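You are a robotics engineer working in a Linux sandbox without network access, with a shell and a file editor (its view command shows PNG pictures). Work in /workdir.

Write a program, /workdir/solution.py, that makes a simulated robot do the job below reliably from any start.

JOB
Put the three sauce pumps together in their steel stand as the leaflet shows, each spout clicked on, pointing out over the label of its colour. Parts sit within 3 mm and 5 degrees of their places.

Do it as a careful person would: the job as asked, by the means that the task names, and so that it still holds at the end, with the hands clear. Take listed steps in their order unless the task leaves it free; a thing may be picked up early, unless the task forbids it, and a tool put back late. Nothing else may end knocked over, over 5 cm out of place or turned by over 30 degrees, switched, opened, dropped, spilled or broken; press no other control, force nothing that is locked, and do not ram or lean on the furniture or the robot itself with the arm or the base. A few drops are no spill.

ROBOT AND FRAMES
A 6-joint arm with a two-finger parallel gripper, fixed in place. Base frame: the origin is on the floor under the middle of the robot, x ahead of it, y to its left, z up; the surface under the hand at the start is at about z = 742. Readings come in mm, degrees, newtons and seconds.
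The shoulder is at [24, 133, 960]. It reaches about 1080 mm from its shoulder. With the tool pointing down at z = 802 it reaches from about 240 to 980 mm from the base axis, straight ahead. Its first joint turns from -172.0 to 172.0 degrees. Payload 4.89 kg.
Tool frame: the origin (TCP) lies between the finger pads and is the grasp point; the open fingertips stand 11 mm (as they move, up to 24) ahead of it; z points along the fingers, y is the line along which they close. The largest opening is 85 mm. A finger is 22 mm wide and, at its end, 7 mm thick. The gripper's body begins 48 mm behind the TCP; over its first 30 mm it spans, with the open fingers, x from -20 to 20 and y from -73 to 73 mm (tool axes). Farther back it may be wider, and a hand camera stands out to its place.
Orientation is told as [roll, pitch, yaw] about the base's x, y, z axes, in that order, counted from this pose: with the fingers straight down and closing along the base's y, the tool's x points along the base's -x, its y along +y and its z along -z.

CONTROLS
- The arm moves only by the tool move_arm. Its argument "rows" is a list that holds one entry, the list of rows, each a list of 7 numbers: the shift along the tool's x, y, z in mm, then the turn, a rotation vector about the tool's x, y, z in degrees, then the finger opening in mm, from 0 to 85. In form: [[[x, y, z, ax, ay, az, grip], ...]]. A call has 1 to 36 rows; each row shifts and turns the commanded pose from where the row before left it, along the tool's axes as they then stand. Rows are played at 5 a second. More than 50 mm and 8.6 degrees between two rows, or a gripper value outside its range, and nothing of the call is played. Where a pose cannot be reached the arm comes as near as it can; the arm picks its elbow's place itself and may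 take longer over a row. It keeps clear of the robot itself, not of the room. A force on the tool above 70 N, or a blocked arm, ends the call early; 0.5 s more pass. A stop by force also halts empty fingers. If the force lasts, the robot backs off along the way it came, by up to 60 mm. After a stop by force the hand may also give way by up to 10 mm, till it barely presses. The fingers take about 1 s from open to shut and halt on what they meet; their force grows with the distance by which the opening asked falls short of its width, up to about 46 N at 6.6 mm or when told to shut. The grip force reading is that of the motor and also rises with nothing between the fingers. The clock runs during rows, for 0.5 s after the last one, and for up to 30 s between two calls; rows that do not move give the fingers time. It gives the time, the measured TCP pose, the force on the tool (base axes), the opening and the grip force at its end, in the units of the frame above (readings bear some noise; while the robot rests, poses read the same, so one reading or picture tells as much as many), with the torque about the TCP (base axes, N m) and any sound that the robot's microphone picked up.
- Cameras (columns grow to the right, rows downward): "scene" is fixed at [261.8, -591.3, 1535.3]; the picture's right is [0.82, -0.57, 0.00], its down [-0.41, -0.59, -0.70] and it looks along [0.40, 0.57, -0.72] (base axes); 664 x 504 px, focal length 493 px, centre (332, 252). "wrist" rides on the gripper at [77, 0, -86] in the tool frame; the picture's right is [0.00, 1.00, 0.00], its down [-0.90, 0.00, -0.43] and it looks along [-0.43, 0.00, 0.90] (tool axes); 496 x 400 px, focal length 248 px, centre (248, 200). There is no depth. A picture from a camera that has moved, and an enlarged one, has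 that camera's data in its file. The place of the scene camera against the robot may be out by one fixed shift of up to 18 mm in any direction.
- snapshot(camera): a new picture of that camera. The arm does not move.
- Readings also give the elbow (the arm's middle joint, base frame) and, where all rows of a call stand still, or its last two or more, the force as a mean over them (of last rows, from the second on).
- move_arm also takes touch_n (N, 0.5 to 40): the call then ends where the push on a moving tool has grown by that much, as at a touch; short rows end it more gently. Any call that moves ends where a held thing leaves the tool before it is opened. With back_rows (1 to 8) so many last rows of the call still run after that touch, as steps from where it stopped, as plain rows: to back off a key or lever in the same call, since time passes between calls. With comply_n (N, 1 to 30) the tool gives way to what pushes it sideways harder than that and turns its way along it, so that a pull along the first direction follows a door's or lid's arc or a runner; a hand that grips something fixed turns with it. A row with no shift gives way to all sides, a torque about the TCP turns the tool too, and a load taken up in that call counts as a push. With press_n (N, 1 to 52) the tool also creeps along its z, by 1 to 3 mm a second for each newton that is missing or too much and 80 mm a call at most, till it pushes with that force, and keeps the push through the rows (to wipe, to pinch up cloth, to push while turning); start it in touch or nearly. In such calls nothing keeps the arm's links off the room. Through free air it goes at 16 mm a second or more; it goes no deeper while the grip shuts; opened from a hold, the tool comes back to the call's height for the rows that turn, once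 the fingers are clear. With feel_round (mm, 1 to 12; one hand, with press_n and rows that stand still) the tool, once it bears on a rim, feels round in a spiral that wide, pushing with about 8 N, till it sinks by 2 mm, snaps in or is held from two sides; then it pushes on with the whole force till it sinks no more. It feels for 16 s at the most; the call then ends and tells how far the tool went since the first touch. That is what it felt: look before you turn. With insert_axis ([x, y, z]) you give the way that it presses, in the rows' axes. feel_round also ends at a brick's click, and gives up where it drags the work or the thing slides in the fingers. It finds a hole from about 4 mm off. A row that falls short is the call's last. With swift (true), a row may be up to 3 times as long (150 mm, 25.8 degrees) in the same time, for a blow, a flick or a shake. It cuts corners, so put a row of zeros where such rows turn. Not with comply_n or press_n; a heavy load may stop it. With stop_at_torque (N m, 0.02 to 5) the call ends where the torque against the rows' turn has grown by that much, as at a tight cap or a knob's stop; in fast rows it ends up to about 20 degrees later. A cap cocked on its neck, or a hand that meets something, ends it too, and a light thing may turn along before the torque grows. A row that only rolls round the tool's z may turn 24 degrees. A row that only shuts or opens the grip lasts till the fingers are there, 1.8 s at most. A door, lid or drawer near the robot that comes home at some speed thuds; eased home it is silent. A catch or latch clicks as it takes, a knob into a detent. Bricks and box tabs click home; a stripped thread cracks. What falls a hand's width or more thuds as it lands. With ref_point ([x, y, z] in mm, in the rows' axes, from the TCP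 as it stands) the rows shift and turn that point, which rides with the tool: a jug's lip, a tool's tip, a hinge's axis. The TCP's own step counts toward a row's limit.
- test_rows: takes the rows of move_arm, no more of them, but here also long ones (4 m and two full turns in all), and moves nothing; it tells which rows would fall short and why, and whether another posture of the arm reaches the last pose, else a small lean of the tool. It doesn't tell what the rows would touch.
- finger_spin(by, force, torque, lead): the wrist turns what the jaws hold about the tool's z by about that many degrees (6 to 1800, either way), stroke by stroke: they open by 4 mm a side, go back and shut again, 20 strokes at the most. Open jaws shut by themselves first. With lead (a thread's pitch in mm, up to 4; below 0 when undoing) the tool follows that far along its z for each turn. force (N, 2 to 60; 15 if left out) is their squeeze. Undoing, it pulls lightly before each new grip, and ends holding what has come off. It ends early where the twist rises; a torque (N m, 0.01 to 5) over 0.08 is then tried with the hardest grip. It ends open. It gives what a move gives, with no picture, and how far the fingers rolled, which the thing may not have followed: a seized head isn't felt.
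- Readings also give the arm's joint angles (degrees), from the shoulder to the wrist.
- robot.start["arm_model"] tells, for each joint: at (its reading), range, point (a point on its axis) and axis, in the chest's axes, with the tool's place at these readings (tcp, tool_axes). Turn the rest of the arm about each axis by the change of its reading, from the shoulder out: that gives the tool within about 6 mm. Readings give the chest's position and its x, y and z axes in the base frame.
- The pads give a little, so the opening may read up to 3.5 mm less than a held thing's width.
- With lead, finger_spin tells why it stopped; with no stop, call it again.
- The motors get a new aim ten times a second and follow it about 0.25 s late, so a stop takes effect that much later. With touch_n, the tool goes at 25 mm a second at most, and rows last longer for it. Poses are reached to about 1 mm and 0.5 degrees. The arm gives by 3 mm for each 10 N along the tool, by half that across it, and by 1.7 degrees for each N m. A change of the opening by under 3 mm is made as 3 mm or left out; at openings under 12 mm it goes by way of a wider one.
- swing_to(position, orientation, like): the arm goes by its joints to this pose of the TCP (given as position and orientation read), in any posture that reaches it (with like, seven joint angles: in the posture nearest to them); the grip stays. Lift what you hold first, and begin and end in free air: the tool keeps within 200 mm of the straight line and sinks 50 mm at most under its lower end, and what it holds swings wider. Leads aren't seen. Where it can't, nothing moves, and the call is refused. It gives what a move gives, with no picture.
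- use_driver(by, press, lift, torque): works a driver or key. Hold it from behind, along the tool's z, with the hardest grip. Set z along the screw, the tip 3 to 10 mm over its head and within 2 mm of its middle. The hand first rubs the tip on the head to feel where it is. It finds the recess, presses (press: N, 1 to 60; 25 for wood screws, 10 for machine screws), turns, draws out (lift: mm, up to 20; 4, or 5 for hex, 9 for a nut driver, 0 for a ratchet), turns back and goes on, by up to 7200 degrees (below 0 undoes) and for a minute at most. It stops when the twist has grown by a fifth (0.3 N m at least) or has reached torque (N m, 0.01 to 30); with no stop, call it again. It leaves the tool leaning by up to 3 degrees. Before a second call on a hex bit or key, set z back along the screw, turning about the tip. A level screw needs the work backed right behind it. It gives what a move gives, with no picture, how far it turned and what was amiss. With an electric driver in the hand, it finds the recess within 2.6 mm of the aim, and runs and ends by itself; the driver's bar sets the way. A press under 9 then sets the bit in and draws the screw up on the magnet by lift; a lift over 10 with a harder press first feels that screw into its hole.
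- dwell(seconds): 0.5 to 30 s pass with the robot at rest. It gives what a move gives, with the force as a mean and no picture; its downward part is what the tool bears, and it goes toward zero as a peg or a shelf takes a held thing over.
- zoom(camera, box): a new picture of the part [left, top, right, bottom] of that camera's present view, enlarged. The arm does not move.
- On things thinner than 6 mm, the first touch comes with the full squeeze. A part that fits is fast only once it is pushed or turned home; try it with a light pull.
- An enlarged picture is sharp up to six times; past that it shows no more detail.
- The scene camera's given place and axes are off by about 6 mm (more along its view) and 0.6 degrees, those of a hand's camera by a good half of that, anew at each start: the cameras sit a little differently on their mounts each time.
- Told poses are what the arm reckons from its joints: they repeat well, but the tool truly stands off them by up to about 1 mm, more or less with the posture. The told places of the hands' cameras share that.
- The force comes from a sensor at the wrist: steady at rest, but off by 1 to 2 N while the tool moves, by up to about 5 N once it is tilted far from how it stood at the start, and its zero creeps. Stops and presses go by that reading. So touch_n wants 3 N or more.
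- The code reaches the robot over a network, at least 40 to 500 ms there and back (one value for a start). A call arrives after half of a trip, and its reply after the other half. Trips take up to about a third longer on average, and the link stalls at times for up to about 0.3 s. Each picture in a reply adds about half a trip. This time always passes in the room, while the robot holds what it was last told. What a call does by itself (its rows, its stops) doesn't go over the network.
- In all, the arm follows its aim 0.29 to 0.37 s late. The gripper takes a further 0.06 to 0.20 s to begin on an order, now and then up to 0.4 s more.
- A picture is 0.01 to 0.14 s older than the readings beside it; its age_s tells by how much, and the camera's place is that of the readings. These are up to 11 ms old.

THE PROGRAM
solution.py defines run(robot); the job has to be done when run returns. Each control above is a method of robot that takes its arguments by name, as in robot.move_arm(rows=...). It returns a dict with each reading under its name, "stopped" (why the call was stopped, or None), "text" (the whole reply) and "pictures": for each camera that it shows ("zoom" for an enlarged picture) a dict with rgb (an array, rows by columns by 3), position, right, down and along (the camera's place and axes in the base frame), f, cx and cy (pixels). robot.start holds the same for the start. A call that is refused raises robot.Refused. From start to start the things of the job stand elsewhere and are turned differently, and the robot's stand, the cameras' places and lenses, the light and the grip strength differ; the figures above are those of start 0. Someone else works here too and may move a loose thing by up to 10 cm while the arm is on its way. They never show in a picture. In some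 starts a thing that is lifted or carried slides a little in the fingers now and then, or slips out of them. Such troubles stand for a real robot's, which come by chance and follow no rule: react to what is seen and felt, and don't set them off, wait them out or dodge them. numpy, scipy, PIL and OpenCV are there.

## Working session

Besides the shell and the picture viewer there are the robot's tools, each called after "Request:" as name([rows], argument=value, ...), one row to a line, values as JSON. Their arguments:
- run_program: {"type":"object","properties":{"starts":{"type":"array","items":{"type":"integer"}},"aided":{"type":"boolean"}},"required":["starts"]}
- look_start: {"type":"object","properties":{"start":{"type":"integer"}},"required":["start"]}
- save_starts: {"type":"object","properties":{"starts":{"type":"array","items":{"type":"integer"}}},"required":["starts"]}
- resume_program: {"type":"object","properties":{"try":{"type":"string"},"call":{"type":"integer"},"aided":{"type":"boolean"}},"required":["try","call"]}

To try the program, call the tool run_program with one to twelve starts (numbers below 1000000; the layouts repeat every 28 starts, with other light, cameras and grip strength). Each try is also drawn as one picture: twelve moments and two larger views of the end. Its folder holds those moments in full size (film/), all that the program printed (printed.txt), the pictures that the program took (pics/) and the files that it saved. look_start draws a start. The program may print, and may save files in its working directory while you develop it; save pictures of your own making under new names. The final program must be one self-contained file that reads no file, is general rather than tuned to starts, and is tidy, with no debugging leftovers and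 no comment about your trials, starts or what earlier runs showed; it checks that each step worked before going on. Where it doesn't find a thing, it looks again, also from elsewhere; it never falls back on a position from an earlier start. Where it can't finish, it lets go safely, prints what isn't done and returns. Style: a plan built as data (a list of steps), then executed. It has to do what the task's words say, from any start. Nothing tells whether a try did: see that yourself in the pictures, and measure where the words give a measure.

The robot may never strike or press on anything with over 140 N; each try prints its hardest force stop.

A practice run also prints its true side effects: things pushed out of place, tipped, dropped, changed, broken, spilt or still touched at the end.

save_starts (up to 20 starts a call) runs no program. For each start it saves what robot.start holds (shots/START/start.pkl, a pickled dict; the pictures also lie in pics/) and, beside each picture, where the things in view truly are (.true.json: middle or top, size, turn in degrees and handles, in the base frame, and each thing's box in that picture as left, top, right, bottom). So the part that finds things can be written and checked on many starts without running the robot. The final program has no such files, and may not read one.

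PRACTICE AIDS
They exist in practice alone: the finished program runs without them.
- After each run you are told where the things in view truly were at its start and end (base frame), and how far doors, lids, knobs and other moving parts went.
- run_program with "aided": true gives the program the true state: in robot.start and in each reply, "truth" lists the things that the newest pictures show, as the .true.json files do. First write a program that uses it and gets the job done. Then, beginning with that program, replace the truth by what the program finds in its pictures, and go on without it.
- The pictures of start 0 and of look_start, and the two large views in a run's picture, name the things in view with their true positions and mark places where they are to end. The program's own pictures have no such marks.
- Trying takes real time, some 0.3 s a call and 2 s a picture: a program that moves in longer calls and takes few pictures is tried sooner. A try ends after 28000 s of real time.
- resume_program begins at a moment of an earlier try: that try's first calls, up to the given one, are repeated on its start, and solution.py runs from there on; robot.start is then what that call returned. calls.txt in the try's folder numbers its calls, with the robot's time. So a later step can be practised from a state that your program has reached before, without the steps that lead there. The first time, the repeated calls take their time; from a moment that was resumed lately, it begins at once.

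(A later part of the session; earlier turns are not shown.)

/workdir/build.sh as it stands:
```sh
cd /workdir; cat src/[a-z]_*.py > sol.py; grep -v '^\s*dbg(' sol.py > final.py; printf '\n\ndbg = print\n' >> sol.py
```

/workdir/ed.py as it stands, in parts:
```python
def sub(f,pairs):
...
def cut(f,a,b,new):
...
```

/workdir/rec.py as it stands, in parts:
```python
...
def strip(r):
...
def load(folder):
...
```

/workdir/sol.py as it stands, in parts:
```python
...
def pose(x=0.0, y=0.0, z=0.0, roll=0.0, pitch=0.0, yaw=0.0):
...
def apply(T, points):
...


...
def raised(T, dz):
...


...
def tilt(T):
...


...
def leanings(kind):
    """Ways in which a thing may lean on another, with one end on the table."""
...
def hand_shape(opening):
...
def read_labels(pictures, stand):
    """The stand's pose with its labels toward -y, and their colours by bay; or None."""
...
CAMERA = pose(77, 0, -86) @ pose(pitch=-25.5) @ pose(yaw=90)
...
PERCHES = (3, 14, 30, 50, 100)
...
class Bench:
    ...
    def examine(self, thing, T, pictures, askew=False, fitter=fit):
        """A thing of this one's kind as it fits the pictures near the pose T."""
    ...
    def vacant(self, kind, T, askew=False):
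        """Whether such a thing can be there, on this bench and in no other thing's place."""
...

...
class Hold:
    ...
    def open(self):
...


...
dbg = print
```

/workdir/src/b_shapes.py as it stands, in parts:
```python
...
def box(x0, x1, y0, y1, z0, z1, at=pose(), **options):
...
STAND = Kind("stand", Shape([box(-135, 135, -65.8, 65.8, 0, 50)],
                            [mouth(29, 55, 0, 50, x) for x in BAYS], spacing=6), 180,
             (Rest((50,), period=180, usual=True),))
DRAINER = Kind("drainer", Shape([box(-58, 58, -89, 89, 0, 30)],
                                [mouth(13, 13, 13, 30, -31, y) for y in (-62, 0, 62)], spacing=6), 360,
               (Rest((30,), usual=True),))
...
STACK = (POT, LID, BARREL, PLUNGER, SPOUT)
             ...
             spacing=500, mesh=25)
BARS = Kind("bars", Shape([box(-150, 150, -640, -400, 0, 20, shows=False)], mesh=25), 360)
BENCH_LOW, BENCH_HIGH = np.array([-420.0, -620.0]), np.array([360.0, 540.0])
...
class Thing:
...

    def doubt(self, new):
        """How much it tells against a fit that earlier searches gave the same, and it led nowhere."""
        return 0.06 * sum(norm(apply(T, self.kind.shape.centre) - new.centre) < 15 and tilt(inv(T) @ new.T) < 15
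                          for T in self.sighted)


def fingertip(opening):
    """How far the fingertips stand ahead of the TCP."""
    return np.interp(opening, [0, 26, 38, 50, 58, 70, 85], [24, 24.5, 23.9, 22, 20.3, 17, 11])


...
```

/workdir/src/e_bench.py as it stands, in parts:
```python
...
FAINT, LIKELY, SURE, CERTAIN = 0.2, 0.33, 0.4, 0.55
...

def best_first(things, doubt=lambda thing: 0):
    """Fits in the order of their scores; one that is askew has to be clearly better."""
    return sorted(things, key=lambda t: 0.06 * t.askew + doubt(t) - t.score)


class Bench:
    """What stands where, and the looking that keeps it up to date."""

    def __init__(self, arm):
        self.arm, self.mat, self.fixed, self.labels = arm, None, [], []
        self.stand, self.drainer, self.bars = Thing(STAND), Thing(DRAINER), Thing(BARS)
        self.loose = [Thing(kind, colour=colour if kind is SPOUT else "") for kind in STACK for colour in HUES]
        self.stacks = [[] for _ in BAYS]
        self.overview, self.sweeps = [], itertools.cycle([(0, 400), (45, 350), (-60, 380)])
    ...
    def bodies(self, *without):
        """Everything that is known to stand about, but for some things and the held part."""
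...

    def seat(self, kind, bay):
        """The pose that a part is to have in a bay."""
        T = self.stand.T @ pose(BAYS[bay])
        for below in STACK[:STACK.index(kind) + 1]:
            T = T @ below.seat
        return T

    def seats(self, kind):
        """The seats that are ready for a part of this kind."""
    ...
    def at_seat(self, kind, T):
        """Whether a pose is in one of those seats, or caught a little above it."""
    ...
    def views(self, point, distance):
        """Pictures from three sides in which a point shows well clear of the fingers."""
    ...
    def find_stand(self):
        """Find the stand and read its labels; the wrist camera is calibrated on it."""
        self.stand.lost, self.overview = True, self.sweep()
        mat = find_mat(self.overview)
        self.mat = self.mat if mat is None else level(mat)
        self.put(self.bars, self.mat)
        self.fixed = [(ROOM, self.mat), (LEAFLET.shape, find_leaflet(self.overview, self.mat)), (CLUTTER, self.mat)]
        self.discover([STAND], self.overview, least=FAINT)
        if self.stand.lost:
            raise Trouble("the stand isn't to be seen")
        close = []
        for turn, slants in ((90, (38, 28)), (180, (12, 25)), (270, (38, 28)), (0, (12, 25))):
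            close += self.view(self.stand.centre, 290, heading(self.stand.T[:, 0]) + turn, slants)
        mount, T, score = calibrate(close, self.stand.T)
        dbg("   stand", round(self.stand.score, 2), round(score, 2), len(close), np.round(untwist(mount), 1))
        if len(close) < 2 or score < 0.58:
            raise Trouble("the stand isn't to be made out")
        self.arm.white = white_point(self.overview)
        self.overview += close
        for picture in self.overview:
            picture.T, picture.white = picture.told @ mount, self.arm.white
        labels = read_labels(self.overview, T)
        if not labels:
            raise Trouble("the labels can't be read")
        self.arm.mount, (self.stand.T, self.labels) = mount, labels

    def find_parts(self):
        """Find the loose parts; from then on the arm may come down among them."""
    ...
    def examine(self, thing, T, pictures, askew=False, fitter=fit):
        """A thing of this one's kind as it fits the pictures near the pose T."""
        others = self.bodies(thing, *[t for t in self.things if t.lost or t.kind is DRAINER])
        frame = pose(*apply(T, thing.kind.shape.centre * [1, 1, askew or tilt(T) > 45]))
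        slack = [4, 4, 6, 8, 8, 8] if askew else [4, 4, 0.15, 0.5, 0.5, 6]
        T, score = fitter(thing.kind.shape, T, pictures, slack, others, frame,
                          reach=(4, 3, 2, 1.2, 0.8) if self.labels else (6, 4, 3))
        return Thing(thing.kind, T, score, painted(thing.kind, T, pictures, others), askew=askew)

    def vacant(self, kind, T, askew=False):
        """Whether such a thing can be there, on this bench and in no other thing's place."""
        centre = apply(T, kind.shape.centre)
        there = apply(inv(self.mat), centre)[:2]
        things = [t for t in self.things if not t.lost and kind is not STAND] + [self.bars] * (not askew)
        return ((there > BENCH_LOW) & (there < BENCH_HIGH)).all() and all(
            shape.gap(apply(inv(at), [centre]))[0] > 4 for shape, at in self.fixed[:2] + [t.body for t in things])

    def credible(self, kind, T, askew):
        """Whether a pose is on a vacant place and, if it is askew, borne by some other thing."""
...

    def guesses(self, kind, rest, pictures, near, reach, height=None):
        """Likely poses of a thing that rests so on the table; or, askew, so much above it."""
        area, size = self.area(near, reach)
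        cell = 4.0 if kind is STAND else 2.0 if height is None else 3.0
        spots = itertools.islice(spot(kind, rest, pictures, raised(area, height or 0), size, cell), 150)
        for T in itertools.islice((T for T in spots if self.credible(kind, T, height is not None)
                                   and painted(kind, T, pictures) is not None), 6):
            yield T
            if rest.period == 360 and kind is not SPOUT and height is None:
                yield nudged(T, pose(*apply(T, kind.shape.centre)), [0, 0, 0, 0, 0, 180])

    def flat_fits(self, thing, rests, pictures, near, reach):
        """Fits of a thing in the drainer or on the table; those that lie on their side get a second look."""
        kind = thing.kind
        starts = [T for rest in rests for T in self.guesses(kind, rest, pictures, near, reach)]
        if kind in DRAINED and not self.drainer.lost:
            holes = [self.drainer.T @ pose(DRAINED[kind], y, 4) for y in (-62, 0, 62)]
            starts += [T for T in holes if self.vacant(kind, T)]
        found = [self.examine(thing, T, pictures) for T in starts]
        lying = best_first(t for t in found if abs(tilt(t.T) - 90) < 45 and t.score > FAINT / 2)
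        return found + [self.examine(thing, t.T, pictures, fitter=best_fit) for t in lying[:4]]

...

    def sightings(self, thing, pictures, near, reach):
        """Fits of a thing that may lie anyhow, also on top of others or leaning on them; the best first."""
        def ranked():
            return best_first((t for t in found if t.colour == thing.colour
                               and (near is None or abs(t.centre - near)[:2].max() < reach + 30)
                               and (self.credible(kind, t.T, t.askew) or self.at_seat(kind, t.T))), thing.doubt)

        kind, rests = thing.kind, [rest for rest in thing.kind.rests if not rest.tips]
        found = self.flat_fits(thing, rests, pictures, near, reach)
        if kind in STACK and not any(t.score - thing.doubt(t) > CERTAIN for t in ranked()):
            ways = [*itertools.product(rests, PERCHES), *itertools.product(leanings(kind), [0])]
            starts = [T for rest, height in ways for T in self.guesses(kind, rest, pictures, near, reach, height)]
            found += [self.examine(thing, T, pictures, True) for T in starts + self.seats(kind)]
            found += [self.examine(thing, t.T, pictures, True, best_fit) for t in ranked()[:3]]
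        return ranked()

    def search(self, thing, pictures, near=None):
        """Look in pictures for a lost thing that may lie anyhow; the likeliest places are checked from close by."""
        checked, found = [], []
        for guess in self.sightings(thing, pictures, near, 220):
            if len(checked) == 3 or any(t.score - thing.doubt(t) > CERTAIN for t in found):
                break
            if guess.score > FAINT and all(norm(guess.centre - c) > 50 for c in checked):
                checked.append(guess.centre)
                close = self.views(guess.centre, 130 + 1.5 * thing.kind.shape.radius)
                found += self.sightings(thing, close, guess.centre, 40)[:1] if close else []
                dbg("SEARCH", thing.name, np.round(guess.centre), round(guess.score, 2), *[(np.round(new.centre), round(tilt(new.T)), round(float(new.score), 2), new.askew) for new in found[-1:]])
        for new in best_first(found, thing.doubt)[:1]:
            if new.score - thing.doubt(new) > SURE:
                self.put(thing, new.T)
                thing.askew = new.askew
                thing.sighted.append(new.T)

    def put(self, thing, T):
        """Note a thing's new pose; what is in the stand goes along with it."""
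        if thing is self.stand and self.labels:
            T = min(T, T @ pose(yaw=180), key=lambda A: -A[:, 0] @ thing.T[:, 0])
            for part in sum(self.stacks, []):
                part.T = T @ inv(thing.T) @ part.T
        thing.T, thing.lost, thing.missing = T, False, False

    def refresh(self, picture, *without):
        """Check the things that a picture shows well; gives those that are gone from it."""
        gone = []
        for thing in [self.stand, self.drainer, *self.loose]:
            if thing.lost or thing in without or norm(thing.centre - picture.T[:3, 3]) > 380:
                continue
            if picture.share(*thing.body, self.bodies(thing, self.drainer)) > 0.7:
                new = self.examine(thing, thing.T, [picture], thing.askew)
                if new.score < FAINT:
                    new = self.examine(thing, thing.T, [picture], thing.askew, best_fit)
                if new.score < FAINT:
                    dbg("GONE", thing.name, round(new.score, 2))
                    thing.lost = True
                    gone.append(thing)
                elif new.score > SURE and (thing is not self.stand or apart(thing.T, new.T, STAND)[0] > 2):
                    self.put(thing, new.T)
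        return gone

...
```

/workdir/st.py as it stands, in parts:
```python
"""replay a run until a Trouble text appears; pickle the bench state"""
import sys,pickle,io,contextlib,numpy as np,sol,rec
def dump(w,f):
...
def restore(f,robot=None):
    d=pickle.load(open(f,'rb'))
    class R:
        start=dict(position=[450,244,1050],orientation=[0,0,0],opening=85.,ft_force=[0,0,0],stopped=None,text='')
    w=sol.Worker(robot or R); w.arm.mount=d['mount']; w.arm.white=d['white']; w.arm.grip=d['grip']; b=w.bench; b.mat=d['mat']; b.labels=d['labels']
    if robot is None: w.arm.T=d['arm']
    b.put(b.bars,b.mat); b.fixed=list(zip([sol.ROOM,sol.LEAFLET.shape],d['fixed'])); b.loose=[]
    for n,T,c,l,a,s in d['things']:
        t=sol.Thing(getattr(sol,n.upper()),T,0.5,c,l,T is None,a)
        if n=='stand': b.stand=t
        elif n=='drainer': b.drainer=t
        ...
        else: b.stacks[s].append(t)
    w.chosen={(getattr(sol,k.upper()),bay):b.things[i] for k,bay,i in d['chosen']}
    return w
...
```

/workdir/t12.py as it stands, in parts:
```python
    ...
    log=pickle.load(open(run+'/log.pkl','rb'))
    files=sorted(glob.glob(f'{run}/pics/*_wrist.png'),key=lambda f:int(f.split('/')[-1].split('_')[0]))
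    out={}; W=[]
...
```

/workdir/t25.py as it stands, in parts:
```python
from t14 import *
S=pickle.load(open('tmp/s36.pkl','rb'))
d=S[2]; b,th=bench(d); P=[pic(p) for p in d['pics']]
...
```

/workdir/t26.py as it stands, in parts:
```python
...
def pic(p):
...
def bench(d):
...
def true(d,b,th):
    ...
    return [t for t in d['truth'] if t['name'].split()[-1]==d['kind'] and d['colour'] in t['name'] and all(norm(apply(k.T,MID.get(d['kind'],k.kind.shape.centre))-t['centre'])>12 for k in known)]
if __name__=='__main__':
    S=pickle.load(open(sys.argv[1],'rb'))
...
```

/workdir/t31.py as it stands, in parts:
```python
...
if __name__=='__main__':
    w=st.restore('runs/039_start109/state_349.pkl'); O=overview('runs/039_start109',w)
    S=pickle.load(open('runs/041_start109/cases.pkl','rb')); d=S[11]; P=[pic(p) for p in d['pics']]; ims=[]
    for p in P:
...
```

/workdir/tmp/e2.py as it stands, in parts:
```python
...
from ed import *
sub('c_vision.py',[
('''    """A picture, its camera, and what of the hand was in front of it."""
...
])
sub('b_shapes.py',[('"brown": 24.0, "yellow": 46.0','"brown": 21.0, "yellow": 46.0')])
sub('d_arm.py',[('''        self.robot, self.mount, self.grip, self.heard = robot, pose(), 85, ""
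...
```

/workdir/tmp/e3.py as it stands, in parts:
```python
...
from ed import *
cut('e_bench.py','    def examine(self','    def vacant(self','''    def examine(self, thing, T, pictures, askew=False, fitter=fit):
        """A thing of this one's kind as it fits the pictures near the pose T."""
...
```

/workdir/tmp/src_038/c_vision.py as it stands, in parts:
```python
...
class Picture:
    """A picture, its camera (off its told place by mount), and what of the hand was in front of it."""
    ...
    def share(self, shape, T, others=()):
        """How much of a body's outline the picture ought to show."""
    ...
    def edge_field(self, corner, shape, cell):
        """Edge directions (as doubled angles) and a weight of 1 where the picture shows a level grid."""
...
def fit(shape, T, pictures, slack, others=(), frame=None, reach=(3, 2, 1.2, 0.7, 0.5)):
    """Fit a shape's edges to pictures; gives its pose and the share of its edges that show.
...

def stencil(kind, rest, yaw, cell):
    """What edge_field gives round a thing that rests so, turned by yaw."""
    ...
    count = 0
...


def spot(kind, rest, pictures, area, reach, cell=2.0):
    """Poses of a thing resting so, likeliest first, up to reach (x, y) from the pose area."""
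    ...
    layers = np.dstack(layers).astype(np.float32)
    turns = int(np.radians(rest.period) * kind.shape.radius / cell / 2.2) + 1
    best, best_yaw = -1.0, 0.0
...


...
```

View /workdir/tmp/m.png

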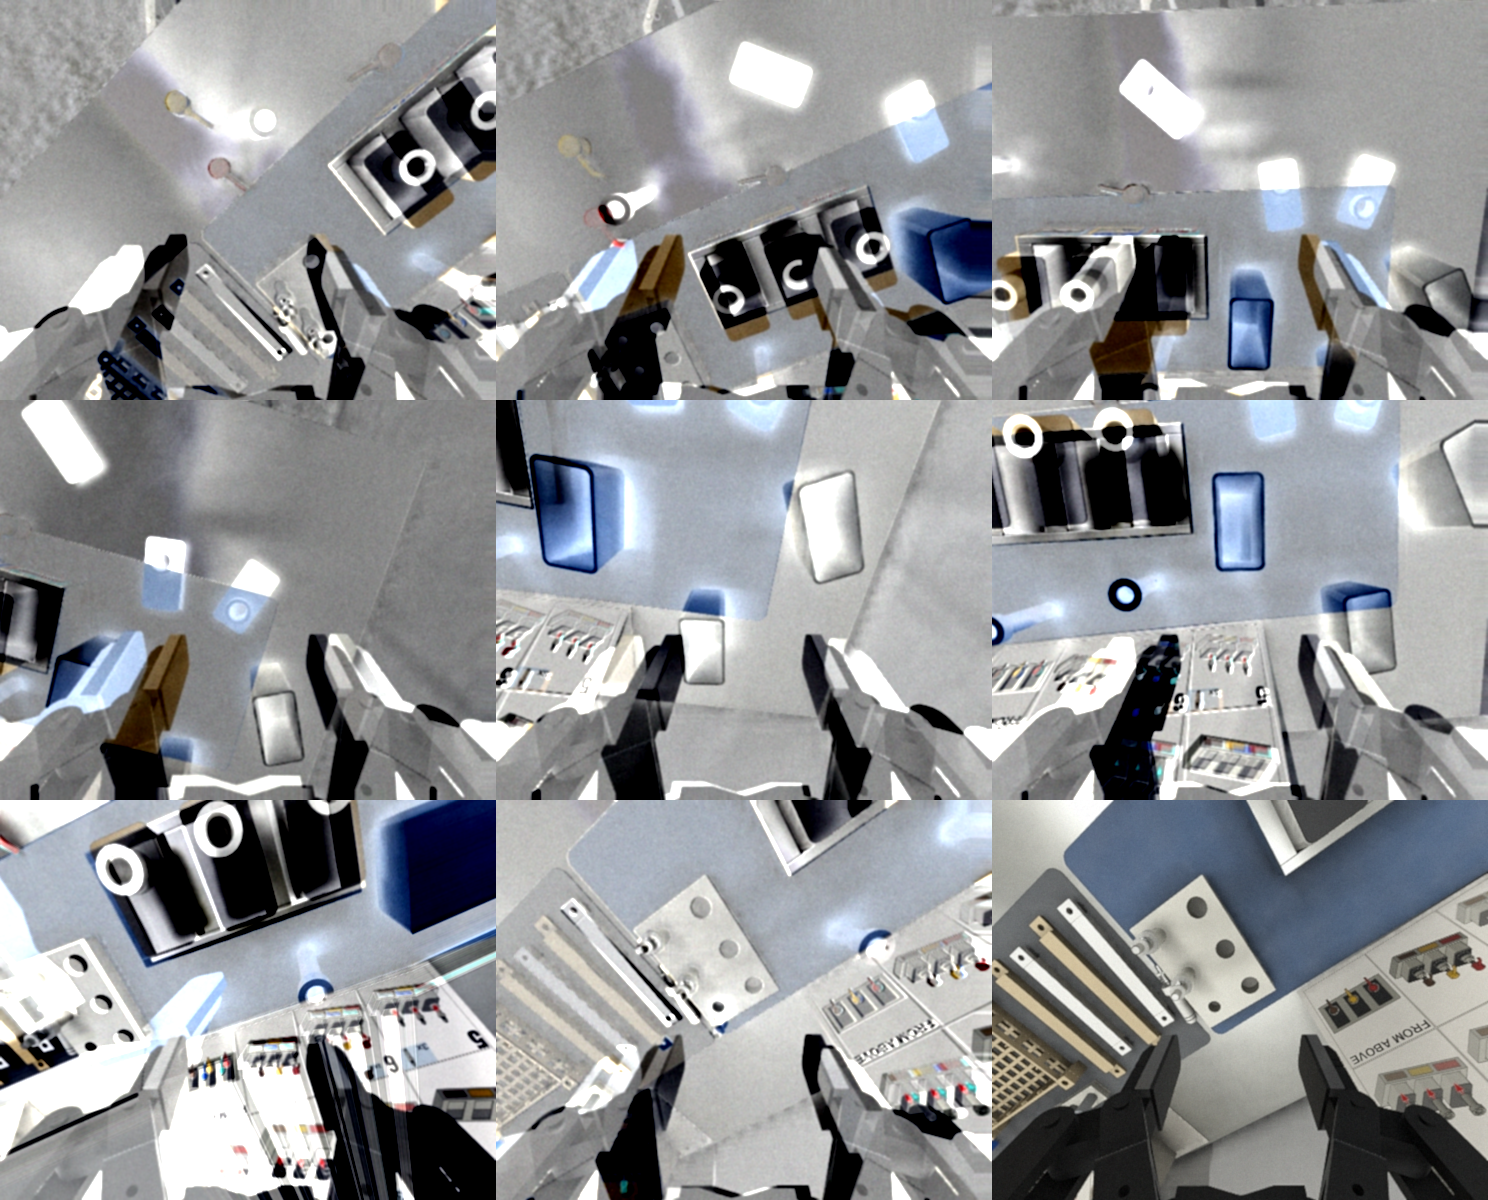

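```bash
cd /workdir && python - <<'E'
from ed import *
cut('c_vision.py','def spot(kind, rest, pictures','    turns = int(','''def spot(kind, rest, pictures, area, reach, cell, earlier=()):
    """Poses of a thing resting so, likeliest first, up to reach (x, y) from the pose area.

    Edges that earlier pictures show as well count for less.
    """
    def edges(views, level):
        corner = area @ pose(-(nx + half) * cell, -(ny + half) * cell, level)
        total = sum(p.edge_field(corner, (2 * (ny + half) + 1, 2 * (nx + half) + 1), cell) for p in views)
        return total[..., :2] / np.maximum(total[..., 2:], 1.0 + 0.5 * (len(views) > 2))

    half = int(kind.shape.radius / cell) + 3
    nx, ny = (int(r / cell) for r in reach)
    layers = np.dstack([edges(pictures, level) - (SUB * edges(earlier, level) if earlier else 0)
                        for level in rest.levels]).astype(np.float32)
''')
sub('c_vision.py',[("def stencil(","SUB = 0.8\n\n\ndef stencil(")])
E
sh build.sh; cat > t28.py <<'E'
from t26 import *
import rec,sol
def overview(run,d):
    log=rec.load(run); o=[]
    import glob,json,fake
    for f in sorted(glob.glob(run+'/pics/*_wrist.png'))[1:9]:
        p=Picture(fake.load(f),MOUNT(d),d['pics'][0]['white']); p.hand=(hand_shape(85),p.told@inv(CAMERA)); o.append(p)
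    return o
def MOUNT(d):
    p=pic(d['pics'][0]); return inv(p.hand[1]@CAMERA)@p.T
CASES=[('tmp/s36.pkl','runs/031_start36',(2,5,9)),('runs/041_start109/cases.pkl','runs/039_start109',(2,7,11,15,19,23)),('runs/039_start108/cases.pkl','runs/039_start108',(12,16,44))]
if __name__=='__main__':
  for f,run,ns in CASES:
    S=pickle.load(open(f,'rb')); O=overview(run,S[0])
    for n in ns:
        d=S[n]; b,th=bench(d); P=[pic(p) for p in d['pics']]; kind=th.kind
        tr=[t for t in true(d,b,th) if t['tilt']>30][-1]; c=np.array(tr['centre'],float)
        rest,h=min([*itertools.product([r for r in kind.rests if not r.tips],(0,)+PERCHES),*itertools.product(leanings(kind),[0])],key=lambda w:abs(tilt(w[0].attitude)-tr['tilt'])+w[1])
        area,size=b.area(d['near'],d['reach']); out=[]
        for sol.SUB in (0,.5,.8,1.1):
            sp=[T for T in itertools.islice(sol.spot(kind,rest,P,raised(area,h),size,2.0 if abs(tr['tilt']-86)<3 else 3.0,O),150) if b.vacant(kind,T,True)]
            out.append([(i,round(b.examine(th,T,P,True).score,2)) for i,T in enumerate(sp) if norm((apply(T,kind.shape.centre)-c)[:2])<10][:1])
        print(f[-18:],n,kind.name,tr['centre'],tr['tilt'],str(out).replace('np.float64',''),flush=True)
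E
python t28.py
```

```text
tmp/s36.pkl 2 plunger [951.0, -317.0, 765.0] 113 [[(0, (0.68))], [(0, (0.68))], [(0, (0.68))], [(0, (0.68))]]
tmp/s36.pkl 5 plunger [951.0, -317.0, 765.0] 113 [[(5, (0.5))], [(0, (0.5))], [(1, (0.5))], [(1, (0.5))]]
tmp/s36.pkl 9 plunger [951.0, -317.0, 765.0] 113 [[(5, (0.49))], [(0, (0.49))], [(0, (0.49))], [(1, (0.49))]]
start109/cases.pkl 2 barrel [832.0, 85.0, 757.0] 87 [[(0, (0.37))], [(0, (0.33))], [(0, (0.33))], [(0, (0.33))]]
start109/cases.pkl 7 plunger [779.0, -439.0, 754.0] 86 [[(13, (0.38))], [(0, (0.38))], [(0, (0.38))], [(0, (0.38))]]
start109/cases.pkl 11 plunger [779.0, -439.0, 754.0] 86 [[(126, (0.27))], [(16, (0.27))], [(6, (0.27))], [(24, (0.27))]]
start109/cases.pkl 15 plunger [779.0, -439.0, 754.0] 86 [[(47, (0.27))], [(18, (0.27))], [(19, (0.27))], [(40, (0.27))]]
start109/cases.pkl 19 plunger [779.0, -439.0, 754.0] 86 [[(14, (0.38))], [(0, (0.38))], [(0, (0.38))], [(0, (0.38))]]
start109/cases.pkl 23 plunger [779.0, -439.0, 754.0] 86 [[(71, (0.26))], [(6, (0.26))], [(18, (0.26))], [(23, (0.26))]]
start108/cases.pkl 12 barrel [729.0, -263.0, 757.0] 87 [[(28, (0.32))], [(0, (0.32))], [(0, (0.23))], [(0, (0.23))]]
start108/cases.pkl 16 barrel [696.0, 208.0, 757.0] 87 [[(0, (0.3))], [(0, (0.3))], [(0, (0.28))], [(0, (0.28))]]
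start108/cases.pkl 44 plunger [613.0, 222.0, 754.0] 86 [[(0, (0.55))], [(0, (0.55))], [(0, (0.55))], [(3, (0.55))]]
```

```bash
cd /workdir && python - <<'E'
from ed import *
sub('c_vision.py',[("SUB = 0.8\n\n\ndef stencil(","def stencil("),("(SUB * edges","(0.7 * edges")])
sub('e_bench.py',[("""    def guesses(self, kind, rest, pictures, near, reach, height=None):
        \"\"\"Likely poses of a thing that rests so on the table; or, askew, so much above it.\"\"\"
""","""    def guesses(self, kind, rest, pictures, near, reach, height=None, earlier=()):
        \"\"\"Likely poses of a thing that rests so on the table; or, askew, so much above it.\"\"\"
"""),
("raised(area, height or 0), size, cell), 150)","raised(area, height or 0), size, cell, earlier), 150)"),
("""    def flat_fits(self, thing, rests, pictures, near, reach):""","""    def flat_fits(self, thing, rests, pictures, near, reach, earlier=()):"""),
("""        starts = [T for rest in rests for T in self.guesses(kind, rest, pictures, near, reach)]
""","""        starts = [T for rest in rests for before in {(), earlier}
                  for T in self.guesses(kind, rest, pictures, near, reach, earlier=before)]
"""),
("""        found = self.flat_fits(thing, rests, pictures, near, reach)
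""","""        earlier = tuple(self.overview[:8])
        found = self.flat_fits(thing, rests, pictures, near, reach, earlier)
"""),
("""            starts = [T for rest, height in ways for T in self.guesses(kind, rest, pictures, near, reach, height)]
""","""            starts = [T for rest, height in ways
                      for T in self.guesses(kind, rest, pictures, near, reach, height, earlier)]
"""),
("""        things = [t for t in self.things if not t.lost and kind is not STAND] + [self.bars] * (not askew)
""","""        things = [t for t in self.things if not t.lost and kind is not STAND] + [self.bars] * (not askew)
"""),
])
sub('b_shapes.py',[("box(-150, 150, -640, -400, 0, 20","box(-150, 150, -640, -408, 0, 20")])
E
sh build.sh; cat > t32.py <<'E'
from t28 import *
CASES=[('tmp/s36.pkl','runs/031_start36',(5,)),('runs/041_start109/cases.pkl','runs/039_start109',(2,7,11,25)),('runs/039_start108/cases.pkl','runs/039_start108',(12,16,44))]
R=[]
for f,run,ns in CASES[int(sys.argv[1])::2]:
    S=pickle.load(open(f,'rb')); O=overview(run,S[0])
    for n in ns:
        d=S[n]; b,th=bench(d); b.overview=O; P=[pic(p) for p in d['pics']]; kind=th.kind; t0=time.time()
        tr=[t for t in true(d,b,th) if t['tilt']>30][-1]; c=np.array(tr['centre'],float)
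        r=b.sightings(th,P,d['near'],d['reach']); o=[]
        for t in r:
            if len(o)<5 and all(norm(t.centre-x.centre)>30 for x in o): o.append(t)
        print(f[-18:],n,kind.name,tr['centre'],tr['tilt'],'%.0fs'%(time.time()-t0))
        for t in o: print('   ','*' if norm(t.centre-c)<8 else ' ',np.round(t.centre),round(tilt(t.T)),int(t.askew),'score %.2f share %.2f before %.2f'%(t.score,sum(p.share(*t.body,b.bodies(th,b.drainer)) for p in P),fit(kind.shape,t.T,O,[1,1,1,1,1,1],b.fixed,reach=(1.5,1))[1]),flush=True)
E
python t32.py 0 > tmp/a.txt & python t32.py 1 > tmp/b.txt; wait; cat tmp/a.txt tmp/b.txt
```

```text
tmp/s36.pkl 5 plunger [951.0, -317.0, 765.0] 113 34s
    * [ 952. -317.  764.] 113 1 score 0.66 share 3.00 before 0.07
      [ 780. -155.  894.] 13 1 score 0.46 share 0.32 before 0.07
      [ 673. -402.  753.] 86 0 score 0.26 share 1.33 before 0.13
      [ 867. -543.  769.] 116 1 score 0.31 share 2.25 before 0.05
      [ 743. -175.  807.] 85 1 score 0.31 share 1.14 before 0.05
start108/cases.pkl 12 barrel [729.0, -263.0, 757.0] 87 35s
    * [ 729. -263.  757.] 87 0 score 0.34 share 2.87 before 0.05
      [ 535. -309.  796.] 0 0 score 0.21 share 1.00 before 0.02
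      [ 745. -250.  786.] 47 1 score 0.27 share 2.93 before 0.03
      [ 623. -437.  767.] 78 1 score 0.26 share 1.34 before 0.08
      [ 637. -352.  799.] 158 1 score 0.26 share 2.07 before 0.11
start108/cases.pkl 16 barrel [696.0, 208.0, 757.0] 87 34s
    * [696. 208. 757.] 86 0 score 0.42 share 3.00 before 0.09
      [584.  65. 792.] 131 1 score 0.26 share 2.20 before 0.06
      [484. 291. 795.] 0 0 score 0.20 share 1.00 before 0.02
      [623.  33. 795.] 0 0 score 0.18 share 1.22 before 0.08
      [687. 215. 787.] 46 1 score 0.24 share 2.99 before 0.09
start108/cases.pkl 44 plunger [613.0, 222.0, 754.0] 86 4s
    * [612. 222. 754.] 86 0 score 0.56 share 2.97 before 0.06
      [489.   2. 753.] 86 0 score 0.35 share 0.61 before 0.01
      [645. 218. 753.] 86 0 score 0.21 share 2.84 before 0.11
      [613. 161. 753.] 86 0 score 0.19 share 2.26 before 0.10
      [855.  91. 794.] 0 0 score 0.18 share 1.00 before 0.06
start109/cases.pkl 2 barrel [832.0, 85.0, 757.0] 87 36s
      [601. -38. 791.] 34 1 score 0.59 share 0.36 before 0.05
      [581. -70. 778.] 56 1 score 0.56 share 0.22 before 0.06
    * [833.  87. 757.] 87 0 score 0.41 share 3.00 before 0.04
      [614.  14. 796.] 180 0 score 0.34 share 0.49 before 0.07
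      [692.  58. 784.] 89 1 score 0.28 share 2.11 before 0.13
start109/cases.pkl 7 plunger [779.0, -439.0, 754.0] 86 31s
    * [ 779. -439.  754.] 86 0 score 0.38 share 2.60 before 0.07
      [1038. -278.  753.] 86 0 score 0.23 share 1.73 before 0.10
      [ 794. -585.  787.] 154 1 score 0.28 share 2.58 before 0.33
      [ 894. -236.  753.] 86 0 score 0.22 share 2.39 before 0.14
      [ 861. -408.  776.] 144 1 score 0.27 share 3.00 before 0.09
start109/cases.pkl 11 plunger [779.0, -439.0, 754.0] 86 86s
      [ 795. -555.  783.] 47 1 score 0.36 share 1.10 before 0.26
      [ 820. -321.  785.] 141 1 score 0.34 share 2.00 before 0.13
      [ 792. -453.  779.] 128 1 score 0.34 share 1.84 before 0.10
      [ 779. -415.  795.] 157 1 score 0.33 share 1.30 before 0.14
      [ 762. -319.  784.] 145 1 score 0.31 share 2.09 before 0.12
start109/cases.pkl 25 plunger [779.0, -439.0, 754.0] 86 21s
    * [ 780. -438.  754.] 87 0 score 0.39 share 3.00 before 0.07
      [ 748. -406.  794.] 19 1 score 0.29 share 1.72 before 0.17
      [ 786. -425.  785.] 46 1 score 0.23 share 2.20 before 0.16
      [ 743. -472.  758.] 102 1 score 0.21 share 2.83 before 0.16
      [ 724. -436.  753.] 86 0 score 0.14 share 3.00 before 0.12
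```

```bash
cd /workdir && python - <<'E'
from ed import *
cut('e_bench.py','def best_first(','class Bench:','''def best_first(things, merit=lambda thing: thing.score):
    return sorted(things, key=merit, reverse=True)


''')
cut('b_shapes.py','    def doubt(self, new):','def fingertip(','''    def merit(self, new):
        """What a fit of this thing is worth: less where it is askew, or was sighted before to no avail."""
        repeats = sum(norm(apply(T, self.kind.shape.centre) - new.centre) < 15 and tilt(inv(T) @ new.T) < 15
                      for T in self.sighted)
        return new.score - 0.06 * (new.askew + repeats)


''')
cut('e_bench.py','    def sightings(self','    def put(self','''    def sightings(self, thing, pictures, near, reach):
        """Fits of a thing that may lie anyhow, also on top of others or leaning on them; the best first."""
        def sift(fits):
            kept = [t for t in fits if t.colour == thing.colour and t.score > FAINT / 2
                    and (near is None or abs(t.centre - near)[:2].max() < reach + 30)
                    and (self.credible(kind, t.T, t.askew) or self.at_seat(kind, t.T))]
            for t in kept:
                t.score *= min(1, sum(p.share(*t.body, self.occluders(thing)) for p in pictures))
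            return kept

        kind, rests = thing.kind, [rest for rest in thing.kind.rests if not rest.tips]
        found = sift(self.flat_fits(thing, rests, pictures, near, reach, self.overview))
        if kind in STACK and not any(thing.merit(t) > CERTAIN for t in found):
            ways = [*itertools.product(rests, PERCHES), *itertools.product(leanings(kind), [0])]
            starts = [T for rest, height in ways
                      for T in self.guesses(kind, rest, pictures, near, reach, height, self.overview)]
            found += sift(self.examine(thing, T, pictures, True) for T in starts + self.seats(kind))
            found += sift(self.examine(thing, t.T, pictures, True, best_fit) for t in best_first(found)[:3])
        return best_first(found, thing.merit)

    def search(self, thing, pictures, near=None):
        """Look in pictures for a lost thing that may lie anyhow; the likeliest places are checked from close by."""
        checked, found = [], []
        for guess in self.sightings(thing, pictures, near, 220):
            if len(checked) == 3 or any(thing.merit(t) > SURE + 0.1 for t in found):
                break
            if guess.score > FAINT and all(norm(guess.centre - c) > 50 for c in checked):
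                checked.append(guess.centre)
                close = self.views(guess.centre, 130 + 1.5 * thing.kind.shape.radius)
                found += self.sightings(thing, close, guess.centre, 40)[:1] if close else []
                dbg("SEARCH", thing.name, np.round(guess.centre), round(guess.score, 2), *[(np.round(new.centre), round(tilt(new.T)), round(float(new.score), 2), new.askew) for new in found[-1:]])
        for new in best_first(found, thing.merit)[:1]:
            if thing.merit(new) > LIKELY:
                self.put(thing, new.T)
                thing.askew = new.askew
                thing.sighted.append(new.T)

''')
sub('e_bench.py',[("""    def seat(self, kind, bay):""","""    def occluders(self, thing):
        \"\"\"What is sure to hide a thing where it stands in front of it.\"\"\"
        return self.bodies(thing, *[t for t in self.things if t.lost or t.kind is DRAINER])

    def seat(self, kind, bay):"""),
("""        others = self.bodies(thing, *[t for t in self.things if t.lost or t.kind is DRAINER])
""","""        others = self.occluders(thing)
"""),
("self.bodies(thing, self.drainer)) > 0.7","self.occluders(thing)) > 0.7"),
("for before in {(), earlier}\n","for before in ([(), earlier] if earlier else [()])\n"),
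("""        self.overview += close
        for picture in self.overview:
""","""        for picture in self.overview + close:
"""),
("labels = read_labels(self.overview, T)","labels = read_labels(self.overview + close, T)"),
("""        self.arm.mount, (self.stand.T, self.labels) = mount, labels
""","""        self.arm.mount, (self.stand.T, self.labels) = mount, labels
        self.overview += close
"""),
])
sub('e_bench.py',[("""        for picture in self.overview + close:
""","""        self.overview += close
        for picture in self.overview:
"""),("labels = read_labels(self.overview + close, T)","labels = read_labels(self.overview, T)"),
("""(self.stand.T, self.labels) = mount, labels
        self.overview += close
""","""(self.stand.T, self.labels) = mount, labels
""")])
s=open('st.py').read()
s=s.replace("    w.chosen={(getattr","""    if os.path.exists('/workdir/tmp/state/overview'):
        import fake
        for f in sorted(glob.glob(open('/workdir/tmp/state/overview').read().strip()+'/pics/*_wrist.png'))[1:13]:
            p=sol.Picture(fake.load(f),d['mount'],d['white']); p.hand=(sol.hand_shape(85),p.told@np.linalg.inv(sol.CAMERA)); b.overview.append(p)
    w.chosen={(getattr""").replace("import sys,","import os,glob,sys,")
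open('st.py','w').write(s)
E
sh build.sh; echo /workdir/runs/039_start109 > tmp/state/overview; ls runs/041_start109/*.pkl; tail -2 runs/041_start109/calls.txt; sed -n '526,531p' runs/041_start109/calls.txt; cat fake.py | head -8
```

```text
runs/041_start109/cases.pkl
runs/041_start109/log.pkl
runs/041_start109/state_000.pkl
runs/041_start109/state_012.pkl
runs/041_start109/state_056.pkl
runs/041_start109/state_068.pkl
runs/041_start109/state_117.pkl
runs/041_start109/state_128.pkl
runs/041_start109/state_168.pkl
runs/041_start109/state_179.pkl
runs/041_start109/state_271.pkl
678 2389.7 s move_arm
679 2390.0 s snapshot
526 1667.8 s move_arm
527 1669.5 s move_arm
528 1671.3 s dwell
529 1671.6 s snapshot
530 1673.7 s move_arm
531 1674.0 s snapshot
"""replay a try that has no log: pictures from its folder, moves integrated; dumps the state after find_parts"""
import sys,glob,json,cv2,numpy as np,sol,st
from sol import *
def load(f):
    d=json.load(open(f[:-4]+'.json')); d['rgb']=cv2.imread(f)[:,:,::-1]; return d
class Fake:
    class Refused(Exception): pass
    def __init__(s,run):
```

```bash
cd /workdir; ls; cat build.sh; wc -l src/*.py; cat drops.py | head -150
```

```text
__pycache__
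build.sh
crop.py
dev.py
drops.py
ed.py
fake.py
final.py
flt.sh
hook.py
hook2.py
hook3.py
hook4.py
inject.py
judge.py
lg.py
mc.py
mont.py
o1.py
o2.py
opt.py
pics
rec.py
res.py
rp.py
runs
shots
sol.py
solution.py
src
st.py
start0
t1.py
t10.py
t11.py
t12.py
t13.py
t14.py
t15.py
t16.py
t17.py
t18.py
t19.py
t2.py
t20.py
t21.py
t22.py
t23.py
t24.py
t25.py
t26.py
t27.py
t28.py
t29.py
t3.py
t30.py
t31.py
t32.py
t4.py
t5.py
t6.py
t7.py
t8.py
t9.py
tmp
tune.py
vis.py
wrap.py
yawlog.py
cd /workdir; cat src/[a-z]_*.py > sol.py; grep -v '^\s*dbg(' sol.py > final.py; printf '\n\ndbg = print\n' >> sol.py
   79 src/a_head.py
  356 src/b_shapes.py
  299 src/c_vision.py
  200 src/d_arm.py
  294 src/e_bench.py
  250 src/f_grips.py
  388 src/g_work.py
   56 src/h_plan.py
 1922 total
"""dev wrapper: lets parts fall on purpose to practise the recovery; logs search cases"""
import sys; sys.path.insert(0,'/workdir')
import sol, io, contextlib, traceback, pickle, time
from sol import *
from rec import Recorder
import st
CHANCE,NEAR,KINDS,FORCE=1,0.6,(BARREL,PLUNGER,SPOUT),1
import glob
def run(robot):
    rec=robot=Recorder(robot); out=io.StringIO(); rng=np.random.default_rng(int(time.time()))
    if robot.start['time_s']>1: robot.start['pictures']=robot.robot.snapshot(camera='wrist')['pictures']
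    oi=Picture.__init__
    def init(s,data,*a,**k): oi(s,data,*a,**k); s.jpg=cv2.imencode('.png',np.asarray(data['rgb']).astype('uint8'))[1]
    Picture.__init__=init
    op=Arm.picture
    def picture(s,*a):
        p=op(s,*a); p.opening=round(s.opening); return p
    Arm.picture=picture
    pack=lambda p: dict(data=dict(png=p.jpg,position=p.T[:3,3],right=p.T[:3,0],down=p.T[:3,1],along=p.T[:3,2],f=p.f,cx=p.middle[0]+.5,cy=p.middle[1]+.5),handT=p.hand[1],opening=p.opening,white=p.white)
    def truth(n=7): return list({(t['name'],tuple(np.round(np.array(t['centre'])/8))):t for _,_,r in rec.log[-n:] for t in r.get('truth') or []}.values())
    S=[]
    def case(s,thing,pictures,near,reach,tag):
        S.append(dict(tag=tag,i=len(rec.log)-1,kind=thing.kind.name,colour=thing.colour,pics=[pack(p) for p in pictures],near=near,reach=reach,truth=truth(2*len(pictures)),mat=s.mat,fixed=[t for _,t in s.fixed],things=[(t.kind.name,t.colour,t.T,t.lost,t is thing) for t in s.things]))
    osi=Bench.sightings
    def sightings(s,thing,pictures,near,reach):
        case(s,thing,pictures,near,reach,'search'); return osi(s,thing,pictures,near,reach)
    Bench.sightings=sightings
    oc=Worker.carry; seen=set()
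    def carry(w,place):
        arm,b=w.arm,w.bench; part=arm.held
        if part not in seen and place.support and part.kind in KINDS:
            seen.add(part)
            if rng.random()<CHANCE:
                for _ in range(40):
                    if rng.random()<NEAR:
                        c=[t for t in [b.stand,b.drainer,b.drainer,*b.loose] if not t.lost and t is not part and (t.kind is not BARREL or rng.random()<.3)]
                        t=min(rng.choice(c,3),key=lambda t:norm(t.centre-part.centre)); x=apply(t.T,t.kind.shape.hull[rng.integers(len(t.kind.shape.hull))]); x=x+unit((x-t.centre)*[1,1,0])*rng.uniform(0,45)
                    else: x=part.centre+np.r_[rng.normal(0,50,2),0]
                    if clearance([(part.kind.shape,pose(*x[:2],TABLE_Z+60))],[t.body for s in b.stacks for t in s] or [TABLE])<15: continue
                    c=apply(arm.in_hand,part.kind.shape.centre); x[2]=TABLE_Z+rng.uniform(70,150)
                    T=pose(*x)@twist(np.r_[0,0,0,rng.normal(0,24,2),rng.normal(0,30)])@pose(*-c)@arm.T
                    if room_for(T,85,b.bodies(),(part.kind.shape,arm.hold.H))>ROOMY-1 and b.travel(T):
                        arm.held=None; arm.fingers(min(85,arm.opening+35)); robot.dwell(seconds=1.0)
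                        part.T,part.lost=raised(part.kind.resting(part.kind.rests[0],0,*x[:2]+rng.normal(0,30,2)),TABLE_Z),True
                        robot.snapshot(camera='scene')
                        t=min((t for t in truth(3) if part.kind.name in t['name']),key=lambda t:norm((np.array(t['centre'])-x)[:2]),default=None)
                        print('DROP',len(rec.log)-1,part.name,t and (t['centre'],t['tilt'])); raise Trouble('slipped')
        return oc(w,place)
    Worker.carry=carry
    opu=Worker.pick_up; forced=set()
    def pick_up(w,part,goal):
        if FORCE and part in seen and part not in forced and not part.askew:
            forced.add(part); ocost=Transfer.cost; T0=part.centre
            if part.kind in (BARREL,PLUNGER) and tilt(part.T)>45:
                Transfer.cost=lambda s,place,hold,T: np.inf if place is s.here and s.part is part and hold.grip is not part.kind.grips[-1] else ocost(s,place,hold,T)
                try: print('FORCE pinch'); return opu(w,part,goal)
                except Stuck: print('no pinch')
                finally: Transfer.cost=ocost
            elif part.kind in (LID,SPOUT):
                ot=Transfer.taking; Transfer.taking=lambda s,T: np.inf if norm(apply(T,part.kind.shape.centre)-T0)<40 else ot(s,T)
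                try: d=plan_drag(w.bench,part)
                finally: Transfer.taking=ot
                print('FORCE drag',d and round(tilt(d[1][0]@DOWN)),np.round(T0))
                if d: w.drag(part,*d)
        return opu(w,part,goal)
    Worker.pick_up=pick_up
    try:
        with contextlib.redirect_stdout(out):
            w=Worker(robot); dead=set(); resumed=robot.start['time_s']>1
            if resumed: w=st.restore(min(glob.glob('/workdir/tmp/state/*.pkl'),key=lambda f:np.linalg.norm(pickle.load(open(f,'rb'))['arm'][:3,3]-robot.start['position'])),robot)
            for step in make_plan(w):
                bay=step.arguments[1] if step.arguments else None
                if bay in dead or step.stage=='check' or resumed and (bay is None or len(w.bench.stacks[bay])>STACK.index(step.arguments[0])): continue
                def again(*a,f=step.action):
                    w.arm.robot.i=len(rec.log)-1; st.dump(w,'state_%03d.pkl'%(len(rec.log)-1)); f(*a)
                if bay is not None: step.action=again
                if not (carry_out(step,w)): print('DEAD',step.what,len(rec.log)-1); dead.add(bay)
    except Exception: out.write('CRASH '+traceback.format_exc()[-700:])
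    finally:
        rec.save(); open('out.txt','w').write(out.getvalue()); pickle.dump(S,open('cases.pkl','wb'))
        print('\n'.join(l[:110] for l in out.getvalue().split('\n') if l.startswith(('DEAD','CRASH','  File'))), out.getvalue().count('DROP'),'drops')
```

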